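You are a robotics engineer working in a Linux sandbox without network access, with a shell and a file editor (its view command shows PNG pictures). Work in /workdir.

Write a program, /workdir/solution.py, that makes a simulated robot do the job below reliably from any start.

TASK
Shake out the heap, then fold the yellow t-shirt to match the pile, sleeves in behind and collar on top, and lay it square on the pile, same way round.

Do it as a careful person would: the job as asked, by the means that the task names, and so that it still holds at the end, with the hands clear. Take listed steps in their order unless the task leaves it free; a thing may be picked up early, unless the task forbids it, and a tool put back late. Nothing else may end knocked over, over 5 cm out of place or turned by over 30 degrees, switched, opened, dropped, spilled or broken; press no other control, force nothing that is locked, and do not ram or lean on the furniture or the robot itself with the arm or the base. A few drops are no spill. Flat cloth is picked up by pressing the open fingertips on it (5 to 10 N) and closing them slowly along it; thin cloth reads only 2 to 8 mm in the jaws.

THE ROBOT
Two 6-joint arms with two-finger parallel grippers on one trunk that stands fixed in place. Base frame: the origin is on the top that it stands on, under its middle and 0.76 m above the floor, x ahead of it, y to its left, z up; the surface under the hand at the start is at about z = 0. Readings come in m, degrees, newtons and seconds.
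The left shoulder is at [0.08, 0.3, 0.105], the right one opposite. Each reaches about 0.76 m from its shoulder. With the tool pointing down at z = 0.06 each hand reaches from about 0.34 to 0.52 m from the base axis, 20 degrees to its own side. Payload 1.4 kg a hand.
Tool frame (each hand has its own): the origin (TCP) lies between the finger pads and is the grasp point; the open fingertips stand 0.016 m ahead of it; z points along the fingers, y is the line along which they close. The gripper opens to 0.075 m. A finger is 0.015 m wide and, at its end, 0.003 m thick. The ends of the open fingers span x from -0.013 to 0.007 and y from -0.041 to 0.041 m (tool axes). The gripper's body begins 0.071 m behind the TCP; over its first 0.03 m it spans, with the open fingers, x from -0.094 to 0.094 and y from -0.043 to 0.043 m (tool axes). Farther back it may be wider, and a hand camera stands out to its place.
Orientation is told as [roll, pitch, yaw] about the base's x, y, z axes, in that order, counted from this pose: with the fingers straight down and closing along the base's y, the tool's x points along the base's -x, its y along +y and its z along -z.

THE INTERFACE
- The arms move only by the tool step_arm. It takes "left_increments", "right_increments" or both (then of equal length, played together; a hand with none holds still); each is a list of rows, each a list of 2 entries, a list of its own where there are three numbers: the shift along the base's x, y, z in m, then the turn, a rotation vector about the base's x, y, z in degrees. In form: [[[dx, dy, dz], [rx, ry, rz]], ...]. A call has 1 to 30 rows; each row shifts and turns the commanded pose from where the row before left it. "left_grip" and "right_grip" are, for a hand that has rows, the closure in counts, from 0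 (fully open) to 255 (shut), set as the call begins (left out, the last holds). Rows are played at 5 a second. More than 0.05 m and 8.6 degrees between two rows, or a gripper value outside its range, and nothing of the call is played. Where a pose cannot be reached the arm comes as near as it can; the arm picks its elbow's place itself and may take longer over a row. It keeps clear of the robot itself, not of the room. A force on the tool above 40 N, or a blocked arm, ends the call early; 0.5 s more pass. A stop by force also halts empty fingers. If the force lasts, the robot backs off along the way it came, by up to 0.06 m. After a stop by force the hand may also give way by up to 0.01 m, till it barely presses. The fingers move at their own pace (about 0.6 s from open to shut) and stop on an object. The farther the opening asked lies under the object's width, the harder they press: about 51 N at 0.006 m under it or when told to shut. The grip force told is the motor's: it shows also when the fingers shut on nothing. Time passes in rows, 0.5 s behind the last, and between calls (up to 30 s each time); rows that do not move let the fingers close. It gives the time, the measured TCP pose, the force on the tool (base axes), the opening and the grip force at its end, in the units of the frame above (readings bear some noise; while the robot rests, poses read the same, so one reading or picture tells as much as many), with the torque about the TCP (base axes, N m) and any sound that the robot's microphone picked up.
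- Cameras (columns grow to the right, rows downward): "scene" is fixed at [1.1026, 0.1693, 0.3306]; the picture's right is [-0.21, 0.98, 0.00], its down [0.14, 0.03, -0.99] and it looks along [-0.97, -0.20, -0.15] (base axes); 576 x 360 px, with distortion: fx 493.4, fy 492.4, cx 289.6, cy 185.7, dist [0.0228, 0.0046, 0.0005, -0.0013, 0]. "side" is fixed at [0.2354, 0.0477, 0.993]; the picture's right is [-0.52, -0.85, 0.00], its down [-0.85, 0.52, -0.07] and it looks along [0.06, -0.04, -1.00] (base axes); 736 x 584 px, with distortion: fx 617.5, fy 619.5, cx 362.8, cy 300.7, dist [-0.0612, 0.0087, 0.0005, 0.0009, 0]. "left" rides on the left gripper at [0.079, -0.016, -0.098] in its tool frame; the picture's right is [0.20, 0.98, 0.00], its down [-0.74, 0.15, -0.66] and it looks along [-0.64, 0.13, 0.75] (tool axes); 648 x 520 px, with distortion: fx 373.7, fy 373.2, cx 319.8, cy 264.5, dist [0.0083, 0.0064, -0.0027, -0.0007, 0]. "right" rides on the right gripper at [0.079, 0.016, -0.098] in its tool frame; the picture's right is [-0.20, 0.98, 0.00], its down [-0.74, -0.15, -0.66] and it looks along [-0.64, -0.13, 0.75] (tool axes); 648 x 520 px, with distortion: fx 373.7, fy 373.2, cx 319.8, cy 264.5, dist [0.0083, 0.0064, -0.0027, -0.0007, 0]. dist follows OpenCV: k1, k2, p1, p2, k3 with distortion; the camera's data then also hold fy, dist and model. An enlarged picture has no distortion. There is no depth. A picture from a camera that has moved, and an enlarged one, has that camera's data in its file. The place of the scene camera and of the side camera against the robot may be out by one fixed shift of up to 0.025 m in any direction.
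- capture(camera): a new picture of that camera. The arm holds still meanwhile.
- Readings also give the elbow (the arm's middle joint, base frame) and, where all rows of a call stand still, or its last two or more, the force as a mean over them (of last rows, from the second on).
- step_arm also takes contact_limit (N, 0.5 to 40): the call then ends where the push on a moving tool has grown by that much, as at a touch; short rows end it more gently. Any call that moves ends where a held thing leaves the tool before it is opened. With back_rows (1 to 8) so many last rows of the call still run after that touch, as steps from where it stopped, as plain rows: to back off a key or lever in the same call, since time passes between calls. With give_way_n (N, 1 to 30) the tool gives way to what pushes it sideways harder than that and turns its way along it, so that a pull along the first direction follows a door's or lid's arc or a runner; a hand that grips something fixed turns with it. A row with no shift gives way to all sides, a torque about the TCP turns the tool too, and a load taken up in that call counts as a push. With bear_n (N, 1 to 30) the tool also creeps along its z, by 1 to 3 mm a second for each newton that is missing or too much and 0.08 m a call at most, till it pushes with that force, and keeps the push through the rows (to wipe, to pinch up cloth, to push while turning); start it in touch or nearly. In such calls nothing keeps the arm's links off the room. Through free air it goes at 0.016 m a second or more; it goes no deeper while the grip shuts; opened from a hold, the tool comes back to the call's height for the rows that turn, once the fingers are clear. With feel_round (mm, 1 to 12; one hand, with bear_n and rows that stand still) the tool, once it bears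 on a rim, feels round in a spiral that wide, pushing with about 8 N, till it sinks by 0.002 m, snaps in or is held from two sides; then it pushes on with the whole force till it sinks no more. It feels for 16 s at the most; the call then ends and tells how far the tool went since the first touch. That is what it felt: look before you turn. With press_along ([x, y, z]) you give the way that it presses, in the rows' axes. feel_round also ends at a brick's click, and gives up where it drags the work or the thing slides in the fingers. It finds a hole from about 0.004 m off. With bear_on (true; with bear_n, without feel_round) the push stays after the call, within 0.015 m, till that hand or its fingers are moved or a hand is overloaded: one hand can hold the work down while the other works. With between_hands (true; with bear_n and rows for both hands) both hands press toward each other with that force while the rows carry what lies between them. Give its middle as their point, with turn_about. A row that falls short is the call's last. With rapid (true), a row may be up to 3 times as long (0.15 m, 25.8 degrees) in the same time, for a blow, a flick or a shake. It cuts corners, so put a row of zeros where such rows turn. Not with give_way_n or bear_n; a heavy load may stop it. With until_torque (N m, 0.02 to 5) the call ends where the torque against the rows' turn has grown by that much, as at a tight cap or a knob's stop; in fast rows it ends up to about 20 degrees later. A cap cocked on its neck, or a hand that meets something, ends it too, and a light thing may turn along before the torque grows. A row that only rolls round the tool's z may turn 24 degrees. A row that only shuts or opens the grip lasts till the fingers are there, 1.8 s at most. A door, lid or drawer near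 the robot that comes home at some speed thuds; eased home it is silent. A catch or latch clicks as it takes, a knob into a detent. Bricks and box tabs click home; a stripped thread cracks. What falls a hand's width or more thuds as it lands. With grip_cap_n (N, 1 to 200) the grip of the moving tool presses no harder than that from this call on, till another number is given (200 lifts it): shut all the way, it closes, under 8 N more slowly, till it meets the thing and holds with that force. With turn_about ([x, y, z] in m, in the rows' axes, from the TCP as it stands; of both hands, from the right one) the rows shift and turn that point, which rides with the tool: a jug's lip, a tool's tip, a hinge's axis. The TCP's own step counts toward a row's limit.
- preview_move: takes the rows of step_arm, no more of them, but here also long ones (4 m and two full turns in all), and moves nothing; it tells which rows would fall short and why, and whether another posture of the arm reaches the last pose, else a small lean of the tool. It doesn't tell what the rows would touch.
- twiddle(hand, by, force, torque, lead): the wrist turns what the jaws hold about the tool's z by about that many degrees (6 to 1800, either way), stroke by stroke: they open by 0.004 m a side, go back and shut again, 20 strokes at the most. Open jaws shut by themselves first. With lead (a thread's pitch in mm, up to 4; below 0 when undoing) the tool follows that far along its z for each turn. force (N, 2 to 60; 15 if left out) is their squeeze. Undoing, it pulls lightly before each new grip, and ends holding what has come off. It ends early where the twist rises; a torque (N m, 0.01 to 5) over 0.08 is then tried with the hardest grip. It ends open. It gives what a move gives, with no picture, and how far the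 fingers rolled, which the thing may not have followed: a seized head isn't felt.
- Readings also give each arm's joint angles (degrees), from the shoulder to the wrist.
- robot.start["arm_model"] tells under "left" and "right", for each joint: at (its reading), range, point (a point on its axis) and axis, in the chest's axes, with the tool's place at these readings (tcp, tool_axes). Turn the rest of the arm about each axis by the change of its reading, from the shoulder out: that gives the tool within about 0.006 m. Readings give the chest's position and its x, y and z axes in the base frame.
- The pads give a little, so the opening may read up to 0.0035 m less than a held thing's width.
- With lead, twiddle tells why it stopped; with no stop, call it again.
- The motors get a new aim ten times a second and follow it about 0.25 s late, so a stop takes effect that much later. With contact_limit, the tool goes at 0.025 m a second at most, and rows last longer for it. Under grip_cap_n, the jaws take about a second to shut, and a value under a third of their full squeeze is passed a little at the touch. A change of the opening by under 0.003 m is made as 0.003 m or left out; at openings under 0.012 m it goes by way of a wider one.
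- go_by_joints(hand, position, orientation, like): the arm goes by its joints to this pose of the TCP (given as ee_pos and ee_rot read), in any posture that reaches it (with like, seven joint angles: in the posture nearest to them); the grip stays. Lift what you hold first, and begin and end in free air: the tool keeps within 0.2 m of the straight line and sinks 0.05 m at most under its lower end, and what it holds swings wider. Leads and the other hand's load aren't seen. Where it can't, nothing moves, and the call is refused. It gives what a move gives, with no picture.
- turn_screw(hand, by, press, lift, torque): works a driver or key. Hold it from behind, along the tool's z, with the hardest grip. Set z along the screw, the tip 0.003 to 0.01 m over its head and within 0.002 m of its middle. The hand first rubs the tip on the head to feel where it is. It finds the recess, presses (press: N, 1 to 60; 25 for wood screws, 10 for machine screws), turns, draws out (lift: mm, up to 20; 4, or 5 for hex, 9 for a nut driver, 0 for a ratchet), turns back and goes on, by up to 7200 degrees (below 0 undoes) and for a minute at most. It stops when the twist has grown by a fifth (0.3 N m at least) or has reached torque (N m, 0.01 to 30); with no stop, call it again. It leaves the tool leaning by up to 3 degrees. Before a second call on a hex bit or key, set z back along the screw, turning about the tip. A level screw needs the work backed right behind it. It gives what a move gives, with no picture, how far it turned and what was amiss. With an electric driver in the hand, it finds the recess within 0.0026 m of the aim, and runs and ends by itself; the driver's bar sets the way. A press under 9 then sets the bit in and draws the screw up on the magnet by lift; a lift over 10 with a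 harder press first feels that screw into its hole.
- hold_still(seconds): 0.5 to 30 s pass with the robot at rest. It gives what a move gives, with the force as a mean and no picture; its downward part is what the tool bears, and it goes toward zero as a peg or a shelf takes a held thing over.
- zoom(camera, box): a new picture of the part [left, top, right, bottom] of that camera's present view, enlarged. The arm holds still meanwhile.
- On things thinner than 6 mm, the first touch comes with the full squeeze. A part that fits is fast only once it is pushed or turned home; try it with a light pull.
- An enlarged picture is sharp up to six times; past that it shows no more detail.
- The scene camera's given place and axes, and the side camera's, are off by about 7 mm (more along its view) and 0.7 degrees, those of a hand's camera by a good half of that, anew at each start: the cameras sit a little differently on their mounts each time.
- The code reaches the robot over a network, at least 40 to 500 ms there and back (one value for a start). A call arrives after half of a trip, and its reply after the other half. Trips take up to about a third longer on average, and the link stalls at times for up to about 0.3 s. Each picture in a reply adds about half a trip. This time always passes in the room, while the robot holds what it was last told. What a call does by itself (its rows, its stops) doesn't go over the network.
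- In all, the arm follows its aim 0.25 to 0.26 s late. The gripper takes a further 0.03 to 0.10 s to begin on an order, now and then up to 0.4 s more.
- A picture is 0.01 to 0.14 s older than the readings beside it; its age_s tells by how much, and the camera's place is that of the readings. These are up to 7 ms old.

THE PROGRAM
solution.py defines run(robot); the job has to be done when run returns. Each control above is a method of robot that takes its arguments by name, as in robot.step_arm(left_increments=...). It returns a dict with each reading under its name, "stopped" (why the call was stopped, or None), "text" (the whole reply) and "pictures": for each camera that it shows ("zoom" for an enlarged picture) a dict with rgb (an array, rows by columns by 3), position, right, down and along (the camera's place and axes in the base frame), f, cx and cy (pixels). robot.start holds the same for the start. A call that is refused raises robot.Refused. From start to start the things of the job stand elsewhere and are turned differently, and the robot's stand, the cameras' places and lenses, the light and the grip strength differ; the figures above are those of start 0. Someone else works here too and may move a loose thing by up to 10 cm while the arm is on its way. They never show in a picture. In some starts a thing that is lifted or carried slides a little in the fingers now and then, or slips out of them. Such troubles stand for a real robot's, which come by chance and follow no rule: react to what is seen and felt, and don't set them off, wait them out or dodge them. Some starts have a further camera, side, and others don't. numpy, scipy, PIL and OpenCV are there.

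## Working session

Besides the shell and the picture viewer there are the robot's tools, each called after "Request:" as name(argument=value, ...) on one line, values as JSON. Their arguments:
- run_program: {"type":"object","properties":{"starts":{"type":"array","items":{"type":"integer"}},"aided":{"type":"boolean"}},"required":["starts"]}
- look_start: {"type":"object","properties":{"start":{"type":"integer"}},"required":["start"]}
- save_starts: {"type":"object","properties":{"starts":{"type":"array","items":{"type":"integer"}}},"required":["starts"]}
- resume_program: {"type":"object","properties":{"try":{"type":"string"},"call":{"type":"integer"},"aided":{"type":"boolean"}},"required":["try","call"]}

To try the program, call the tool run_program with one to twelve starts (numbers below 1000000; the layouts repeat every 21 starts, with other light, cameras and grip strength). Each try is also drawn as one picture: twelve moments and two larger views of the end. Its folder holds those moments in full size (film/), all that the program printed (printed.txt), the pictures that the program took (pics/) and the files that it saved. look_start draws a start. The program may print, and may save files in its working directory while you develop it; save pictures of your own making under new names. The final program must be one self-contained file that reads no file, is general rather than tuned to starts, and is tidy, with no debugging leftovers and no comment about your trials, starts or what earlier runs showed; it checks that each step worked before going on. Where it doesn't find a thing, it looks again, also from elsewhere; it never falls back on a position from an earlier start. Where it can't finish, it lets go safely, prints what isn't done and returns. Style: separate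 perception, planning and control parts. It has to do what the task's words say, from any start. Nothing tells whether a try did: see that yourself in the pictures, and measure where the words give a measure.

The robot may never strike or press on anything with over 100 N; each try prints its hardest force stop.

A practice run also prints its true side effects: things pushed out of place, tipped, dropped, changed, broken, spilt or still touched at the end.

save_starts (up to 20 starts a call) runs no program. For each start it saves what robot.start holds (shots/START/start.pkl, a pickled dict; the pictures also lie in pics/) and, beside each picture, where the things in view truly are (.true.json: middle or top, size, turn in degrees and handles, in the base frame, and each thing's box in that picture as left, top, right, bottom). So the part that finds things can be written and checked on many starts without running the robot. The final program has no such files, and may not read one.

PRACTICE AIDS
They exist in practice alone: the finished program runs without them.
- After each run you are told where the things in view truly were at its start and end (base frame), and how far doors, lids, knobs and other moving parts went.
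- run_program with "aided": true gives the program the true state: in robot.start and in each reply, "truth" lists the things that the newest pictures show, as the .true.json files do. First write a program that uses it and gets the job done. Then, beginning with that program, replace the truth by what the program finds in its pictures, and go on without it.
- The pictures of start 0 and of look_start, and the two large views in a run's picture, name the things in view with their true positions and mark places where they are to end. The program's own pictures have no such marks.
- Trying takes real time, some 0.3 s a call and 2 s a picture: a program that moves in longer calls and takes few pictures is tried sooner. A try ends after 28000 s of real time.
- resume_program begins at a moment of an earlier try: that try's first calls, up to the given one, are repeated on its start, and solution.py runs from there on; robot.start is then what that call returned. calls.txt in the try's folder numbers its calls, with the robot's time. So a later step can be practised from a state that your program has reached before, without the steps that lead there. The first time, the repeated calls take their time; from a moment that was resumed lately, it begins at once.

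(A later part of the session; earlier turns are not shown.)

```bash
cd /workdir/dev; cat src/e_job.py
```

```text
# ======================================================================================
# The job
# ======================================================================================

PATIENCE, TIME_LIMIT = 520, 760             # till when a poor fold is done over, and till when anything is
ALWAYS_SMOOTH = False


def facing(places, turned_over):
    """Two places of an edge, left and right as one looks into the cloth, in the order for the left hand
    and the right one: so that the shirt is turned over or not, or as they are nearest if that is None."""
    if turned_over is None:
        turned_over = places[0][1] < places[1][1]
    return places[::-1] if turned_over else places


def first_of(moves):
    """The first of some (name, move) that could be planned, or two Nones."""
    return next(((name, move) for name, move in moves if move), (None, None))


class Job:
    def __init__(self, robot):
        self.arms = Arms(robot)
        self.eyes = Eyes(robot, self.arms)
        self.room = self.eyes.room
        self.scene = self.let_go = None
        self.looked_again = False

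    def patient(self):
        return self.arms.time() < PATIENCE

    def perform(self, move):
        """Carries out a move and looks at what came of it; False if the cloth was not taken."""
        taken = self.handle(move)
        if taken:
            self.let_go = np.mean([path[RELEASE, :2] for path in move.paths.values()], 0)
            self.eyes.shirt_place = (self.eyes.shirt_place + self.let_go) / 2
        self.scene = self.eyes.look(move.z if taken else self.scene.z)
        return taken

    def take(self, move):
        """Pinches the cloth at the move's grips, as the hands' cameras correct them. Gives the
        corrections, or None if the cloth is not in the hands."""
        arms, hands = self.arms, list(move.paths)
        if not arms.hover(move.paths, move.opening):
            return None
        seen = self.eyes.offsets(self.scene, {hand: path[GRIP, :2] for hand, path in move.paths.items()})
        self.looked_again = len(seen) < len(hands) and not self.looked_again
        if self.looked_again:
            return None
        offsets = {hand: seen.get(hand, np.zeros(2)) for hand in hands}
        grips = {hand: path[GRIP] + way(offsets[hand], 0, 0) for hand, path in move.paths.items()}
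        if not arms.pinch(grips, LIGHT):
            missed = {hand: grips[hand] + way(0.01 * inward_at(self.scene, move.paths[hand][GRIP, :2]), 0, 0)
                      for hand in hands if not arms.holding([hand])}
            arms.play({hand: [pose_of(raised(grip, 0.03))] for hand, grip in missed.items()}, move.opening + 0.01, pause=2)
            arms.pinch(missed, FIRM)
        if arms.holding(hands):
            return offsets
        arms.release({hand: path[GRIP::-1] for hand, path in move.paths.items()}, move.opening)
        return None

    def handle(self, move):
        arms, hands = self.arms, list(move.paths)
        offsets = self.take(move)
        if offsets is None:
            return False
        paths = {}
        for hand, path in move.paths.items():
            sag = np.clip(arms.pose(hand).tip[2] - path[GRIP, 2] - 0.006, -0.005, 0.01)
            paths[hand] = path[GRIP + 1:RELEASE + 1] + move.rides * way(offsets[hand], sag, 0)
        if move.aloft != GO_ON:
            heights = paths[hands[0]][:, 2]
            top = np.flatnonzero(heights > heights.max() - 0.001)[-1] + 1
            if arms.carry({hand: path[:top] for hand, path in paths.items()}) and move.aloft == SHAKE:
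                arms.shake(hands)
            paths = {hand: path[top:] for hand, path in paths.items()}
        arms.carry(paths)
        arms.release({hand: path[RELEASE:] for hand, path in move.paths.items()}, move.opening, move.spread)
        return True

    def spreading_moves(self, collar, history):
        """The moves that may get the shirt flatter, most promising first, each with its name."""
        scene, room = self.scene, self.room
        collar_shows = collar.merit > COLLAR_SHOWS and history[-1] != "heap"
        back_up = collar.front < FRONT_SHOWS if collar_shows else None
        collar_far = collar_shows and abs(wrap(collar.frame.angle - 180)) < 70
        edges = find_edges(scene, collar) if scene.area > 0.075 and history[-1] != "fold" else []
        if history[-1] == "draw":
            yield "ends", plan_shake(scene, room, end_edges(scene, room), BY_TOP)
        if history[-1] == "fold":
            if collar_shows:
                yield "collar", plan_smooth(scene, room, facing(shoulder_edges(scene, collar, COLLAR_RUN), None), BY_COLLAR)
        elif collar_far and not back_up and history[-2:] != ["smooth"] * 2:
            yield "smooth", plan_smooth(scene, room, facing(shoulder_edges(scene, collar), None), BY_SHOULDERS)
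        if edges and edges[0].merit > HEM_SHOWS and history[-2:] != ["hem"] * 2:
            yield "hem", plan_shake(scene, room, facing(edges[0].ends, back_up), BY_HEM)
            if back_up:
                for flank in flank_edges(scene, collar):
                    yield "flank", plan_shake(scene, room, facing(flank, None), BY_HEM)
        if collar_shows and history[-1] != "fold" and "shoulders" not in history[-2:]:
            yield "shoulders", plan_shake(scene, room, facing(shoulder_edges(scene, collar), None), BY_TOP)
        if "edge" not in history[-2:]:
            for edge in edges[:2]:
                yield "edge", plan_shake(scene, room, facing(edge.ends, None), BY_HEM)
        favoured = {"heap": (0, 0), "draw": (-4, 5)}.get(history[-1], (-4, -5))
        yield "draw", plan_draw(scene, room, vec(*favoured))

    def shake_out(self, state):
        """Gets the shirt, a "heap" or a poor "fold", flat on the table, front up."""
        history, misses = [state], 0
        while self.arms.time() < TIME_LIMIT:
            collar = find_collar(self.scene, self.let_go if history[-1] in ("smooth", "collar") else None)
            front_up = len(history) > 1 and collar.merit > COLLAR_SHOWS and collar.front > FRONT_SHOWS
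            laid = find_laid(self.scene, collar) if front_up else None
            flat = laid and laid.whole > 0.94 and laid.length > 0.375 and not laid.folded and laid.rumpled < 0.25
            if flat and laid.rumpled < 0.09 + 0.04 * history.count("smooth") and not (ALWAYS_SMOOTH and history[-1] == "hem"):
                return laid
            moves = (option for option in self.spreading_moves(collar, history) if option[1])
            name, move = first_of(itertools.islice(moves, misses // 2, None))
            if flat and name != "smooth":
                return laid
            if move is None and not misses:
                break
            if move and self.perform(move):
                history.append(name)
                misses = 0
            else:
                misses = misses + 1 if move else 0
        raise Unfinished("the t-shirt would not lie flat")

    def strip_near(self, place):
        """The shirt at full length with its collar near this place, or None."""
        collar = find_collar(self.scene, place)
        return find_laid(self.scene, collar) if collar.merit > COLLAR_SHOWS else None

    def tuck_sides(self, laid):
        """Folds both sides behind the body. Gives the strip as it then lies, or None if that goes wrong."""
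        for _ in range(5):
            sides = [side for side in (1, -1) if side not in laid.folded or laid.wide[side] > 0.04]
            if not sides:
                worst = max(*laid.wide.values(), *laid.narrow.values())
                return laid if worst < 0.025 or not self.patient() else None
            plan = plan_tuck(self.scene, self.room, laid, sides)
            if plan is None:
                return None
            self.perform(plan[0])
            laid = self.strip_near(plan[1])
            if laid is None:
                return None
        return None

    def carrying_moves(self, shirt, pile):
        """The moves that bring a strip or a folded shirt nearer to lying folded on the pile, best
        first, each with its goal."""
        scene, room = self.scene, self.room
        near = norm(pile.world(FOLDED_MIDDLE)) < BOTH_REACH
        if near:
            yield pile, plan_fold(scene, room, shirt, pile, PILE_TOP)
        for turn in (90, 65, 40, 0) if near else (0,):
            goal = halfway(room, pile, turn)
            nearer = abs(wrap(shirt.frame.angle - pile.angle)) - abs(wrap(goal.angle - pile.angle))
            if isinstance(shirt, Laid) or near and scene.z < PILE_TOP and nearer > 20:
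                yield goal, plan_fold(scene, room, shirt, goal, 0)
        if isinstance(shirt, Package):
            yield pile, plan_lift(scene, room, shirt, pile, PILE_TOP)

    def stack(self, shirt):
        """Halves the strip and gets it square on the pile; False if it is not neat then."""
        pile, on_pile = None, False
        for _ in range(6):
            if not on_pile:
                pile = self.eyes.find_pile(self.scene)
            goal, move = first_of(self.carrying_moves(shirt, pile))
            if move is None:
                break
            shift = self.eyes.shift
            moved = self.perform(move)
            pile, on_pile = Frame(pile.origin + self.eyes.shift - shift, pile.angle), self.scene.z > PILE_TOP
            if isinstance(shirt, Laid) and not moved:
                shirt = self.strip_near(shirt.frame.origin)
                if shirt is None:
                    break
                continue
            shirt = find_package(self.scene, (goal if moved else shirt.frame).angle)
            if on_pile and untidiness(shirt) < 1 and off_square(self.scene, shirt, pile) < 1:
                pile_stands(self.scene, pile)
                return True
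            if untidiness(shirt) > (1 if on_pile else 1.5 if self.patient() else 2.5):
                break
        if on_pile and self.patient():
            self.take_off(shirt)
        return False

    def take_off(self, package):
        """Brings a poorly folded shirt from the pile to the table, if it is still in one piece."""
        scene, room = self.scene, self.room
        if package.misfit < 0.015:
            goal = halfway(room, package.frame, 40)
            move = plan_fold(scene, room, package, goal, 0) or plan_lift(scene, room, package, goal, 0)
            if move:
                self.perform(move)

    def do(self):
        self.scene = self.eyes.look(survey=True)
        state = "heap"
        while state == "heap" or self.patient():
            strip = self.tuck_sides(self.shake_out(state))
            if strip and self.stack(strip):
                return
            state = "fold"
        raise Unfinished("the t-shirt does not lie neatly on the pile")


def run(robot):
    job = Job(robot)
    try:
        job.do()
    except Unfinished as reason:
        print("Not done:", reason)
```

```bash
cd /workdir/dev; sed -n 1,330p src/b_perception.py
```

```text
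# ======================================================================================
# Perception
# ======================================================================================

CELL = 0.002                                # the maps' grid; rows run along x, columns along y
MAP_ORIGIN, MAP_SHAPE = vec(-0.1, -0.7), (540, 700)
CLOTH_Z, STRIP_Z, FOLDED_Z = 0.004, 0.009, 0.013     # how high the cloth's edges lie, fold by fold

# Half the shirt's outline: u from the collar's tips toward the hem, t from the middle.
TOP_EDGE = [(0.015, 0), (0.012, 0.035), (0.0, 0.054), (0.010, 0.064), (0.037, 0.137)]
SLEEVE = [(0.037, 0.137), (0.066, 0.195), (0.102, 0.252), (0.188, 0.207), (0.185, 0.168)]
BODY = [(0.185, 0.168), (0.45, 0.153), (0.45, 0)]
SHIRT_LENGTH, HEM_HALF = BODY[1]
FOLDED = TOP_EDGE[:4] + [(0.022, 0.093), (0.213, 0.083), (0.222, 0.074), (0.223, 0)]
FOLDED_LENGTH, FOLDED_WIDTH, PILE_TOP = 0.223, 0.186, 0.042
FOLDED_MIDDLE = vec(FOLDED_LENGTH / 2, 0)

STRIP_HALF = 0.081, 0.077                   # at the collar and at the hem

COLLAR_SHOWS, FRONT_SHOWS, HEM_SHOWS = 2.65, 0.052, 1.4
PILE_BERTH = 0.035

UNSEEN, OTHER, TABLE, SHIRT, PILE_BLUE, PILE_GREEN = range(6)


def mirrored(half):
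    """Both halves of an outline that begins or ends on the middle line."""
    half = np.array(half, float)
    return np.vstack([half[::-1] * (1, -1), half])


SHIRT_OUTLINE = resample(mirrored(TOP_EDGE + SLEEVE[1:] + BODY[1:]), 0.006)
FOLDED_OUTLINE = resample(mirrored(FOLDED), 0.006)


def cell_of(xy):
    return (np.asarray(xy) - MAP_ORIGIN) / CELL


def place_of(cells):
    return np.asarray(cells) * CELL + MAP_ORIGIN


MAP_PLACES = place_of(np.moveaxis(np.indices(MAP_SHAPE), 0, -1)).astype(np.float32)


def sample(grid, xy):
    """A map's values at these places."""
    cells = np.moveaxis(cell_of(xy), -1, 0)
    return ndimage.map_coordinates(grid, cells, order=1, mode="nearest", output=np.float32)


def disc(radius):
    return cv2.getStructuringElement(cv2.MORPH_ELLIPSE, (2 * radius + 1,) * 2)


def grown(mask, radius):
    return cv2.dilate(mask.astype(np.uint8), disc(radius)) > 0


def opened(mask, radius):
    return cv2.morphologyEx(mask.astype(np.uint8), cv2.MORPH_OPEN, disc(radius)) > 0


def closed(mask, radius):
    return cv2.morphologyEx(mask.astype(np.uint8), cv2.MORPH_CLOSE, disc(radius)) > 0


def depth_in(mask):
    """The distance from a mask's border in cells: positive inside, negative outside."""
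    inside = cv2.distanceTransform(mask.astype(np.uint8), cv2.DIST_L2, 5)
    outside = cv2.distanceTransform((~mask).astype(np.uint8), cv2.DIST_L2, 5)
    return np.clip(np.where(mask, inside - 0.5, 0.5 - outside), -1e3, 1e3)


def border_of(mask):
    """The outer border of a mask's largest patch, as (row, column), in order."""
    contours = cv2.findContours(mask.astype(np.uint8), cv2.RETR_EXTERNAL, cv2.CHAIN_APPROX_NONE)[0]
    return max(contours, key=cv2.contourArea)[:, 0, ::-1].astype(float)


def classify(rgb):
    """What each pixel shows, by its colour against the grey of the table."""
    log = np.log(cv2.GaussianBlur(rgb, (0, 0), 0.7).astype(np.float32) + 6)
    red, yellow, light = log[..., 0] - log[..., 1], log[..., 1] - log[..., 2], log[..., 1]
    grey = (np.abs(red) < 0.15) & (yellow > -0.22) & (yellow < 0.12) & (light > math.log(95))
    if grey.mean() > 0.03:
        red, yellow = red - np.median(red[grey]), yellow - np.median(yellow[grey])
    labels = np.full(light.shape, OTHER, np.uint8)
    labels[(np.abs(red) < 0.09) & (red + yellow < 0.13) & (yellow > -0.14)] = TABLE
    labels[(red < -0.2) & (yellow < -0.1)] = PILE_BLUE
    labels[(red < -0.17) & (yellow > 0.05)] = PILE_GREEN
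    labels[(yellow > 0.58) & (red > 0.02) & (red < 0.5) & (yellow > 1.9 * red)] = SHIRT
    return labels


class View:
    """One picture, with the geometry that lays it on the table."""

    def __init__(self, name, picture, bodies=(), shift=(0, 0)):
        self.name, self.rgb = name, picture["rgb"]
        self.position = np.asarray(picture["position"], float)
        self.axes = np.array([picture[k] for k in ("right", "down", "along")], float)
        self.focal = vec(picture["f"], picture.get("fy") or picture["f"])
        self.centre = vec(picture["cx"], picture["cy"])
        dist = picture.get("dist")
        self.dist = np.zeros(5) if dist is None else np.asarray(dist, float)
        self.labels = classify(self.rgb)
        for body in bodies:
            self._hide(body)
        self.position = self.position + at(shift, 0)

    def _hide(self, body):
        """Marks what a part of the robot may cover as unseen, unless it is plainly cloth."""
        body = body[(body - self.position) @ self.axes[2] > 0.02]
        if len(body) > 2:
            cover = np.zeros(self.labels.shape, np.uint8)
            cv2.fillConvexPoly(cover, cv2.convexHull(self.pixels(body).astype(np.int32)), 1)
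            self.labels[(cover > 0) & (self.labels < SHIRT)] = UNSEEN

    def camera(self, change=None):
        """The camera's place and axes after a small turn (degrees) and shift."""
        if change is None:
            return self.position, self.axes
        turn = Rotation.from_rotvec(change[:3], degrees=True).as_matrix()
        return self.position + change[3:], self.axes @ turn.T

    def pixels(self, points, change=None):
        position, axes = self.camera(change)
        d = (points - position) @ axes.T
        depth = np.maximum(d[..., 2], 1e-3)
        x, y = np.clip(d[..., 0] / depth, -3, 3), np.clip(d[..., 1] / depth, -3, 3)
        k1, k2, p1, p2, _ = self.dist
        r2 = x * x + y * y
        scale = 1 + k1 * r2 + k2 * r2 * r2
        return np.stack([x * scale + 2 * p1 * x * y + p2 * (r2 + 2 * x * x),
                         y * scale + 2 * p2 * x * y + p1 * (r2 + 2 * y * y)], -1) * self.focal + self.centre

    def rays(self, pixels):
        matrix = np.array([[self.focal[0], 0, self.centre[0]], [0, self.focal[1], self.centre[1]], [0, 0, 1]])
        flat = cv2.undistortPoints(np.asarray(pixels, float).reshape(-1, 1, 2), matrix, self.dist)[:, 0]
        return np.c_[flat, np.ones(len(flat))]

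    def ground(self, rays, z, change=None):
        position, axes = self.camera(change)
        d = rays @ axes
        return position + d * ((z - position[2]) / np.minimum(d[:, 2], -0.05))[:, None]

    def laid(self, image, z, smooth=False):
        """An image of this picture's size, laid on the map at this height."""
        step = 10
        coarse = place_of(np.moveaxis(np.indices(np.array(MAP_SHAPE) // step), 0, -1) * step + (step - 1) / 2)
        uv = self.pixels(np.dstack([coarse, np.full(coarse.shape[:2], z)])).astype(np.float32)
        uv = cv2.resize(uv, MAP_SHAPE[::-1], interpolation=cv2.INTER_LINEAR)
        return cv2.remap(image, uv[..., 0], uv[..., 1], cv2.INTER_LINEAR if smooth else cv2.INTER_NEAREST)

    def steepness(self):
        """For each cell of the map, the sine of the angle under which the camera sees it."""
        return self.position[2] / np.hypot(norm(MAP_PLACES - self.position[:2]), self.position[2])


def patch_near(mask, place, least_area):
    """The patch of a mask that lies nearest to a place, or None."""
    count, index, stats, centres = cv2.connectedComponentsWithStats(opened(mask, 1).astype(np.uint8))
    large = [k for k in range(1, count) if stats[k, cv2.CC_STAT_AREA] * CELL ** 2 >= least_area]
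    if not large:
        return None
    return index == min(large, key=lambda k: norm(place_of(centres[k, ::-1]) - place))


def shirt_in(labels, place):
    """The shirt's silhouette on a map of labels: the yellow patch near the place, holes filled."""
    patch = patch_near(closed(labels == SHIRT, 2), place, 0.006)
    if patch is None or norm(MAP_PLACES[patch].mean(0) - place) > 0.42:
        return None
    return ndimage.binary_fill_holes(patch)


def align(views, place, z):
    """Corrects the hand cameras' poses so that all views agree on the shirt's outline."""
    marks = []
    for view in views:
        labels = view.laid(view.labels, z)
        shirt = shirt_in(labels, place)
        if shirt is None:
            continue
        known = ~grown(labels == UNSEEN, 3)
        border = border_of(shirt).astype(int)
        border = border[known[tuple(border.T)]][::4]
        if len(border) > 15:
            rays = view.rays(view.pixels(np.c_[place_of(border), np.full(len(border), z)]))
            marks.append((view, rays, depth_in(shirt) * CELL, known.astype(np.float32)))
    loose = [view for view, *_ in marks if view.name in HANDS]
    if len(marks) < 2:
        return
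    spread = vec(2.5, 2.5, 2.5, 0.006, 0.006, 0.006)

    def misfit(x, scale):
        change = {view: x[6 * k:6 * k + 6] * spread for k, view in enumerate(loose)}
        terms = [x]
        for view, rays, _, _ in marks:
            points = view.ground(rays, z, change.get(view))
            for other, _, depth, known in marks:
                if other is not view:
                    position, axes = other.camera(change.get(other))
                    seen_at = other.ground((points - position) @ axes.T, z)[:, :2]
                    gap = (sample(depth, seen_at) - CELL / 2) / scale
                    terms.append(np.arctan(gap) * sample(known, seen_at))
        return np.concatenate(terms)

    x = np.zeros(6 * len(loose))
    for scale in (0.02, 0.005):
        x = optimize.least_squares(misfit, x + 1e-3, args=(scale,), max_nfev=10,
                                   jac=lambda x, scale: slopes(misfit, x, scale)).x
    for k, view in enumerate(loose):
        view.position, view.axes = view.camera(x[6 * k:6 * k + 6] * spread)


def slopes(function, x, *args):
    here = function(x, *args)
    return np.stack([(function(x + 0.02 * e, *args) - here) / 0.02 for e in np.eye(len(x))], -1)


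class Scene:
    """The views of one moment, merged into a map of the table."""

    def __init__(self, views, place, z=CLOTH_Z):
        self.views, self.z = views, z
        self.labels, self.light = self.merged(z)
        self.shirt = shirt_in(self.labels, place)
        if self.shirt is not None:
            self.depth = depth_in(self.shirt) * CELL
            self.points = MAP_PLACES[self.shirt].astype(float)
            self.centre, self.area = self.points.mean(0), len(self.points) * CELL ** 2
            self.border = place_of(border_of(self.shirt))
            self.seen = sample(grown(self.labels == UNSEEN, 3), self.border) < 0.5

    def merged(self, z):
        """Labels and brightness at this height, each cell from the view that sees it best."""
        labels, light = np.zeros(MAP_SHAPE, np.uint8), np.zeros(MAP_SHAPE, np.float32)
        best = np.zeros(MAP_SHAPE)
        for view in self.views:
            own = view.laid(view.labels, z)
            merit = np.where(own == UNSEEN, 0, view.steepness() + (view.name == "side"))
            better = merit > best
            labels[better], best[better] = own[better], merit[better]
            light[better] = view.laid(view.rgb.mean(2).astype(np.float32), z, smooth=True)[better]
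        return labels, light

    def whole(self):
        return self.shirt is not None and self.seen.mean() > 0.985


def smooth_border(scene):
    """The silhouette's border in even steps of one cell."""
    border = ndimage.gaussian_filter1d(scene.border, 1.0, axis=0, mode="wrap")
    return resample(np.vstack([border, border[:1]]), CELL)[:-1]


Corner = namedtuple("Corner", "merit place inward edges")


def corners_of(scene, reach=0.028):
    """The silhouette's sharp corners, best first: (merit, place, inward direction, its two edges)."""
    border, n = smooth_border(scene), int(reach / CELL)
    back, ahead = np.roll(border, n, 0) - border, np.roll(border, -n, 0) - border
    cosine = (back * ahead).sum(1) / (norm(back) * norm(ahead) + 1e-9)
    crooked = np.zeros(len(border))
    for sign, chord in ((1, back), (-1, ahead)):
        for k in range(3, n - 1, 2):
            d = np.roll(border, sign * k, 0) - border
            off = np.abs(d[:, 0] * chord[:, 1] - d[:, 1] * chord[:, 0]) / (norm(chord) + 1e-9)
            crooked = np.maximum(crooked, off)
    convex = sample(scene.depth, border + (back + ahead) / 3) > 0
    seen = sample(grown(scene.labels == UNSEEN, 4), border) < 0.5
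    merit = np.minimum(cosine, 0.05) - 90 * crooked + 6 * norm(border - scene.centre)
    peaks = (cosine == ndimage.maximum_filter1d(cosine, n, mode="wrap")) & (cosine > -0.7) & convex & seen
    found = []
    for i in np.flatnonzero(peaks):
        edges = back[i] / norm(back[i]), ahead[i] / norm(ahead[i])
        found.append(Corner(merit[i], border[i], angle_of(edges[0] + edges[1]), [angle_of(e) for e in edges]))
    return sorted(found, key=lambda corner: -corner.merit)


Collar = namedtuple("Collar", "frame merit front")


def inward_along(scene, border):
    """For each place of the silhouette's border, the direction into the cloth."""
    onward = np.roll(border, -2, 0) - np.roll(border, 2, 0)
    inward = onward[:, ::-1] * (1, -1) / (norm(onward)[:, None] + 1e-9)
    return inward * np.sign(np.mean(sample(scene.depth, border + 0.006 * inward)))


def find_collar(scene, expected=None):
    """The stretch of the silhouette's border that is most like the collar: a hollow arc between
    two tips, with a seam behind it. Less will do where it is expected."""
    border, shade = smooth_border(scene), shade_of(scene.light, scene.shirt)
    inward = inward_along(scene, border)
    middle = (np.roll(border, 6, 0) + np.roll(border, -6, 0)) / 2
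    pointed = np.clip(((middle - border) * inward).sum(1) / 0.005, 0, 1)
    seams = np.array([sample(shade, border + d * inward) for d in np.arange(0.009, 0.0165, 0.0015)])
    best = (-math.inf, None)
    for length in range(44, 64, 2):
        index = (np.arange(len(border))[:, None] + np.arange(length + 1)) % len(border)
        arcs = border[index] - border[index[:, :1]]
        width = norm(arcs[:, -1])[:, None] + 1e-9
        along = arcs[:, -1] / width
        across = along[:, ::-1] * (1, -1)
        across *= np.sign((across * inward[index[:, length // 2]]).sum(1))[:, None]
        bow = 1 - (2 * np.einsum("npi,ni->np", arcs, along) / width - 1) ** 2
        offset = np.einsum("npi,ni->np", arcs, across)
        hollow = (offset * bow).sum(1) / ((bow * bow).sum(1) + 1e-9)
        rough = (offset - hollow[:, None] * bow).std(1)
        seam = np.percentile(seams[:, index[:, 7:-7]], 35, axis=2).max(0)
        merit = (np.clip(seam / 0.03, -1, 1.3) + np.minimum(hollow / 0.01, 1) - np.maximum(hollow - 0.022, 0) / 0.01
                 + 0.6 * (pointed[index[:, 0]] + pointed[index[:, -1]]) - rough / 0.003)
        if expected is not None:
            merit += np.clip(2 - norm(border[index[:, length // 2]] - expected) / 0.04, 0, 1)
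        i = merit.argmax()
        if merit[i] > best[0]:
            best = (merit[i], Frame(border[index[i, [0, -1]]].mean(0), angle_of(across[i])))
    merit, frame = best
    return Collar(frame, merit, neckline_strength(shade, frame))


# A straight stretch of the border. merit: how like the hem it is; ends: left and right, looking into the cloth.
Edge = namedtuple("Edge", "merit ends")
```

```bash
cd /workdir/dev; sed -n 330,610p src/b_perception.py
```

```text
Edge = namedtuple("Edge", "merit ends")


def find_edges(scene, collar):
    """The border's straight stretches of about the hem's length, the one most like the hem first."""
    border, shade = smooth_border(scene), shade_of(scene.light, scene.shirt)
    inward = inward_along(scene, border)
    polygon = cv2.approxPolyDP(border.astype(np.float32), 0.006, True)[:, 0]
    edges = []
    for first, last in itertools.permutations([norm(border - p).argmin() for p in polygon], 2):
        index = (first + np.arange((last - first) % len(border) + 1)) % len(border)
        ends = border[[first, last]]
        length, chord = norm(ends[1] - ends[0]), Frame(ends[0], angle_of(ends[1] - ends[0]))
        crooked = np.abs(chord.local(border[index])[:, 1]).max()
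        if not 0.2 < length < 0.36 or crooked > 0.03 or len(index) * CELL > 1.2 * length:
            continue
        sense = 1 if inward[index].sum(0) @ chord.axes[1] > 0 else -1
        into = sense * chord.axes[1]
        beyond = border[[first - 18, (last + 18) % len(border)]] - ends
        turns = np.degrees(np.arctan2(beyond @ into, (beyond @ chord.axes[0]) * (-1, 1)))
        stitch = max(np.median(sample(shade, border[index[5:-5]] + d * into)) for d in np.arange(0.009, 0.014, 0.0015))
        merit = (np.clip(turns / 80, -1, 1).sum() - abs(length - 0.29) / 0.2 - crooked / 0.04
                 + 0.5 * np.clip(stitch / 0.02, 0, 1))
        if collar.merit > COLLAR_SHOWS:
            merit += np.clip((collar.frame.local(ends.mean(0))[0] - 0.27) / 0.08, -2, 0.5)
        edges.append(Edge(merit, ends[::sense]))
    return sorted(edges, key=lambda edge: -edge.merit)


Folded = namedtuple("Folded", "frame seen misfit sure")


def find_folded(mask, hidden, light, angles=range(0, 360, 30)):
    """A folded shirt's frame, the share of its outline that is seen, the misfit there, and
    whether its neckline bears the direction out."""
    depth, known = depth_in(mask) * CELL, (~grown(hidden, 3)).astype(np.float32)

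    def frame_at(x):
        return Frame(Frame(x[:2] * 0.01, x[2] * 3).world(-FOLDED_MIDDLE), x[2] * 3)

    def gaps(x):
        outline = frame_at(x).world(FOLDED_OUTLINE)
        seen = sample(known, outline)
        return np.r_[np.arctan(sample(depth, outline) / 0.008) * seen, 0.6 * (1 - seen)]

    shade, fits = shade_of(light, mask), []
    for angle in angles:
        fit = optimize.least_squares(gaps, vec(*MAP_PLACES[mask].mean(0) * 100, angle / 3),
                                     jac=lambda x: slopes(gaps, x), max_nfev=15)
        fits.append((fit.cost, frame_at(fit.x)))
    fits = [(cost, frame, neckline_strength(shade, frame)) for cost, frame in sorted(fits, key=lambda f: f[0])[:6]]
    _, frame, neckline = min(fits, key=lambda fit: fit[0] - 500 * min(fit[2], 0.04))
    outline = frame.world(FOLDED_OUTLINE)
    seen = sample(known, outline) > 0.5
    misfit = np.abs(sample(depth, outline[seen])).mean() if seen.any() else math.inf
    return Folded(frame, seen.mean(), misfit, neckline > 0.025)


def find_pile(scene):
    """The pile's top shirt, or None."""
    labels, light = scene.merged(PILE_TOP - 0.004)
    top = patch_near(closed(labels == PILE_BLUE, 2), vec(0.35, 0), 0.012)
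    if top is None:
        return None
    return find_folded(ndimage.binary_fill_holes(top), (labels == UNSEEN) | (labels == SHIRT), light)


def shade_of(light, mask, sizes=(0.8, 4)):
    """How much darker each cell of a garment is than the cloth around it; the sizes are in cells."""
    inner = (~grown(~mask, 2)).astype(np.float32)
    log = np.log(light + 5)
    near, far = (cv2.GaussianBlur(log * inner, (0, 0), s) / (cv2.GaussianBlur(inner, (0, 0), s) + 1e-4)
                 for s in sizes)
    return (far - near) * inner


def neckline_strength(shade, frame):
    """How plainly the deep front neckline shows below the collar's tips at this frame."""
    a = np.radians(np.linspace(-62, 62, 30))
    depth, width, aside = (g[..., None] for g in np.meshgrid(
        np.arange(0.048, 0.076, 0.002), (0.056, 0.062, 0.068), np.arange(-0.008, 0.009, 0.004)))
    arcs = np.stack([depth * np.cos(a), width * np.sin(a) + aside], -1)
    return float(np.median(sample(shade, frame.world(arcs)), -1).max())


def border_place(scene, start, toward, length):
    """The place that far along the silhouette's border from a start."""
    border = smooth_border(scene)
    i = norm(border - start).argmin()
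    sense = 1 if (border[(i + 8) % len(border)] - border[i - 8]) @ toward > 0 else -1
    return border[(i + sense * round(length / CELL)) % len(border)]


def inward_at(scene, place):
    """The direction in which one gets deepest into the silhouette from a place."""
    ways = np.array([unit(angle) for angle in range(0, 360, 15)])
    return ways[sample(scene.depth, place + 0.015 * ways).argmax()]


def filling(outline, step=0.01):
    """Points that fill an outline evenly."""
    outline = np.asarray(outline, np.float32)
    grid = np.stack(np.meshgrid(*(np.arange(lo + step / 2, hi, step)
                                  for lo, hi in zip(outline.min(0), outline.max(0)))), -1).reshape(-1, 2)
    return grid[[cv2.pointPolygonTest(outline, tuple(map(float, p)), False) > 0 for p in grid]]


def strip_half(u):
    """Half the width that the shirt is to have once its sides are folded in."""
    return np.interp(u, (0, SHIRT_LENGTH), STRIP_HALF)


def extent(points, frame, side, stations):
    """How far points reach to one side of a frame's middle line, at stations along it."""
    u, t = frame.local(points).T
    return np.array([(side * t[np.abs(u - station) < 0.005]).max(initial=0) for station in stations])


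def line_through(x, y):
    """The slope and the offset of the line that suits most of the points."""
    i, j = np.triu_indices(len(x), len(x) // 3)
    slope = np.median((y[j] - y[i]) / (x[j] - x[i]))
    return vec(slope, np.median(y - slope * x))


Laid = namedtuple("Laid", "frame length folded wide narrow whole rumpled")


def lying_length(scene, frame):
    u, t = frame.local(scene.points).T
    return min(u[np.abs(t - lane) < 0.012].max(initial=0) for lane in (-0.05, 0, 0.05))


def find_laid(scene, collar):
    """The shirt as it lies at full length: its frame and length; the sides that are folded in; for each
    side the most by which it is wider and narrower than its fold would be; the share of the body that
    is there; and how plainly wrinkles show down its middle. None if it lies too short for that."""
    frame = Frame(collar.frame.origin, angle_of(scene.centre - collar.frame.origin))
    for _ in range(4):
        flank = np.arange(0.22, max(lying_length(scene, frame) - 0.045, 0.3), 0.005)
        slope = np.mean([side * line_through(flank, extent(scene.points, frame, side, flank))[0] for side in (1, -1)])
        frame = Frame(frame.origin, frame.angle + math.degrees(np.clip(slope, -0.2, 0.2)))
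    if lying_length(scene, frame) < 0.36:
        return None
    folded = [side for side in (1, -1) if np.median(extent(scene.points, frame, side, flank)) < 0.122]
    for _ in range(2):
        stations = np.arange(0.04, max(lying_length(scene, frame), 0.36) - 0.045, 0.01)
        edges = {side: extent(scene.points, frame, side, stations) for side in (1, -1)}
        if folded:
            slope, aside = np.mean([side * line_through(stations, edges[side] - strip_half(stations))
                                    for side in folded], 0)
            aside += (len(folded) == 1) * np.clip(frame.local(collar.frame.origin)[1] - aside, -0.005, 0.005)
        else:
            slope, aside = np.median(((edges[1] - edges[-1]) / 2 / stations)[stations > 0.25]), 0
        frame = Frame(frame.world((0, aside)), frame.angle + math.degrees(slope))
    length = lying_length(scene, frame)
    excess = {side: extent(scene.points, frame, side, stations) - strip_half(stations) for side in edges}
    u, t = BODY_FILLING.T
    body = BODY_FILLING[(u < length) & np.all([side * t < 0.07 for side in folded] + [u > 0], 0)]
    middle = filling(mirrored([(0.085, 0.1), (max(length, 0.36) - 0.04, 0.1)]), 0.004)
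    return Laid(frame, length, folded, {side: over.max() for side, over in excess.items()},
                {side: -over.min() for side, over in excess.items()},
                np.mean(sample(scene.depth, frame.world(body)) > -0.004),
                np.percentile(np.abs(sample(shade_of(scene.light, scene.shirt, (1.5, 6)), frame.world(middle))), 97))


BODY_FILLING = filling(mirrored(TOP_EDGE[:4] + [(0.03, 0.1), (0.2, 0.145), (SHIRT_LENGTH, 0.135), (SHIRT_LENGTH, 0)]))
Package = namedtuple("Package", "frame length width stray misfit sure")


def find_package(scene, angle):
    """The folded shirt: its frame, set about its middle as that of the pile is; its size; the most by
    which anything sticks out; how far its outline is from that of the pile's shirts; and whether its
    neckline shows."""
    folded = find_folded(scene.shirt, scene.labels == UNSEEN, scene.light, [angle])
    border = folded.frame.local(scene.border)
    low, high = np.percentile(border, (2, 98), axis=0)
    stray = np.abs(np.percentile(border, (0, 100), axis=0) - np.percentile(border, (5, 95), axis=0)).max()
    frame = Frame(folded.frame.world((low + high) / 2 - FOLDED_MIDDLE), folded.frame.angle)
    return Package(frame, *(high - low), stray, folded.misfit, folded.sure)


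def untidiness(package):
    """How far a folded shirt is from being like those of the pile: over 1 if it is too far."""
    return max(abs(package.length - FOLDED_LENGTH) / 0.021, abs(package.width - FOLDED_WIDTH) / 0.025,
               package.stray / 0.015, package.misfit / 0.008)


def off_square(scene, package, pile):
    """How far the folded shirt's edges and its direction are from those of the pile: over 1 if too far."""
    edges = np.percentile(pile.local(scene.border), (2, 98), axis=0)
    wished = [(0, -FOLDED_WIDTH / 2), (FOLDED_LENGTH, FOLDED_WIDTH / 2)]
    return max(np.abs(edges - wished).max() / 0.021, abs(wrap(package.frame.angle - pile.angle)) / 10)


def folded_mask(frame):
    mask = np.zeros(MAP_SHAPE, np.uint8)
    cv2.fillPoly(mask, [np.round(cell_of(frame.world(FOLDED_OUTLINE))[:, ::-1]).astype(np.int32)], 1)
    return mask > 0


def pile_stands(scene, frame):
    """Whether what shows of the pile's top, and of the table round it, still suits this frame."""
    labels = scene.merged(PILE_TOP - 0.004)[0]
    depth = depth_in(folded_mask(frame)) * CELL
    amiss = (labels == PILE_BLUE) & (depth < -0.012) | (labels == TABLE) & (depth > 0.008)
    return opened(amiss, 1).sum() * CELL ** 2 < 0.0005


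def offset_seen(scene, view, place, sag):
    """How far a close view shows the cloth near a place from where the scene has it, and the misfit left."""
    half, search, band = 60, 25, 0.008
    labels = view.laid(view.labels, scene.z + sag)
    near = np.clip(depth_in(closed(labels == SHIRT, 2)) * CELL, -band, band)
    spread = 0.03 + 0.5 * max(sample(scene.depth, place[None])[0], 0)
    weight = (~grown(labels == UNSEEN, 4) * np.where(np.abs(near) < band, 1, 0.1)
              * np.exp(-0.5 * (norm(MAP_PLACES - place) / spread) ** 2))
    row, column = np.round(cell_of(place)).astype(int)

    def window(grid, size):
        return cv2.getRectSubPix(grid.astype(np.float32), (2 * size + 1,) * 2, (float(column), float(row)))

    weight = window(weight, half)
    cost = cv2.matchTemplate(window(np.clip(scene.depth, -band, band), half + search), window(near, half),
                             cv2.TM_SQDIFF, mask=np.sqrt(weight)) / (weight.sum() + 1e-6)
    offsets = (search - np.moveaxis(np.indices(cost.shape), 0, -1)) * CELL
    best = np.unravel_index((cost + 4e-6 * np.log1p((norm(offsets) / 0.012) ** 2)).argmin(), cost.shape)
    return offsets[best], math.sqrt(max(cost[best], 0))


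class Room:
    """What is known of the table: where its top ends and where the pile and other things stand."""

    def __init__(self):
        self.labels = np.zeros(MAP_SHAPE, np.uint8)
        self.edge = self.pile = None

    def learn(self, scene):
        fresh = scene.labels != UNSEEN
        if scene.shirt is not None:
            fresh &= ~grown(scene.shirt, 4)
        self.labels[fresh] = scene.labels[fresh]
        self._measure()

    def learn_pile(self, frame):
        self.labels[folded_mask(frame)] = PILE_BLUE
        self._measure()

    def _measure(self):
        beyond = opened(closed((self.labels == OTHER) | (self.labels == SHIRT), 2), 10)
        self.edge = -depth_in(beyond) * CELL
        self.pile = -depth_in(opened(closed(self.labels >= PILE_BLUE, 3), 5)) * CELL

    def pile_place(self):
        return MAP_PLACES[self.pile < 0].mean(0) if (self.pile < 0).any() else None

    def free(self, places):
        """Whether the fingers can be set on the table at these places."""
        return (sample(self.edge, places) > 0.015) & (sample(self.pile, places) > PILE_BERTH)

    def ground(self, place):
        """The height of what cloth lies on at a place."""
        return PILE_TOP * (sample(self.pile, place[None])[0] < -0.01)

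    def cramped(self, places):
        """How badly the pile or the table's edge is in the way of fingers at these places."""
        return ((np.maximum(PILE_BERTH + 0.015 - sample(self.pile, places), 0) / 0.01) ** 2
                + (np.clip(0.03 - sample(self.edge, places), 0, 0.1) / 0.015) ** 2)

    def hazard(self, places):
        """How bad it is for cloth to lie at these places."""
        return (np.clip((0.015 - sample(self.edge, places)) / 0.03, 0, 4)
                + 1.5 * np.clip((0.015 - sample(self.pile, places)) / 0.03, 0, 2))
```

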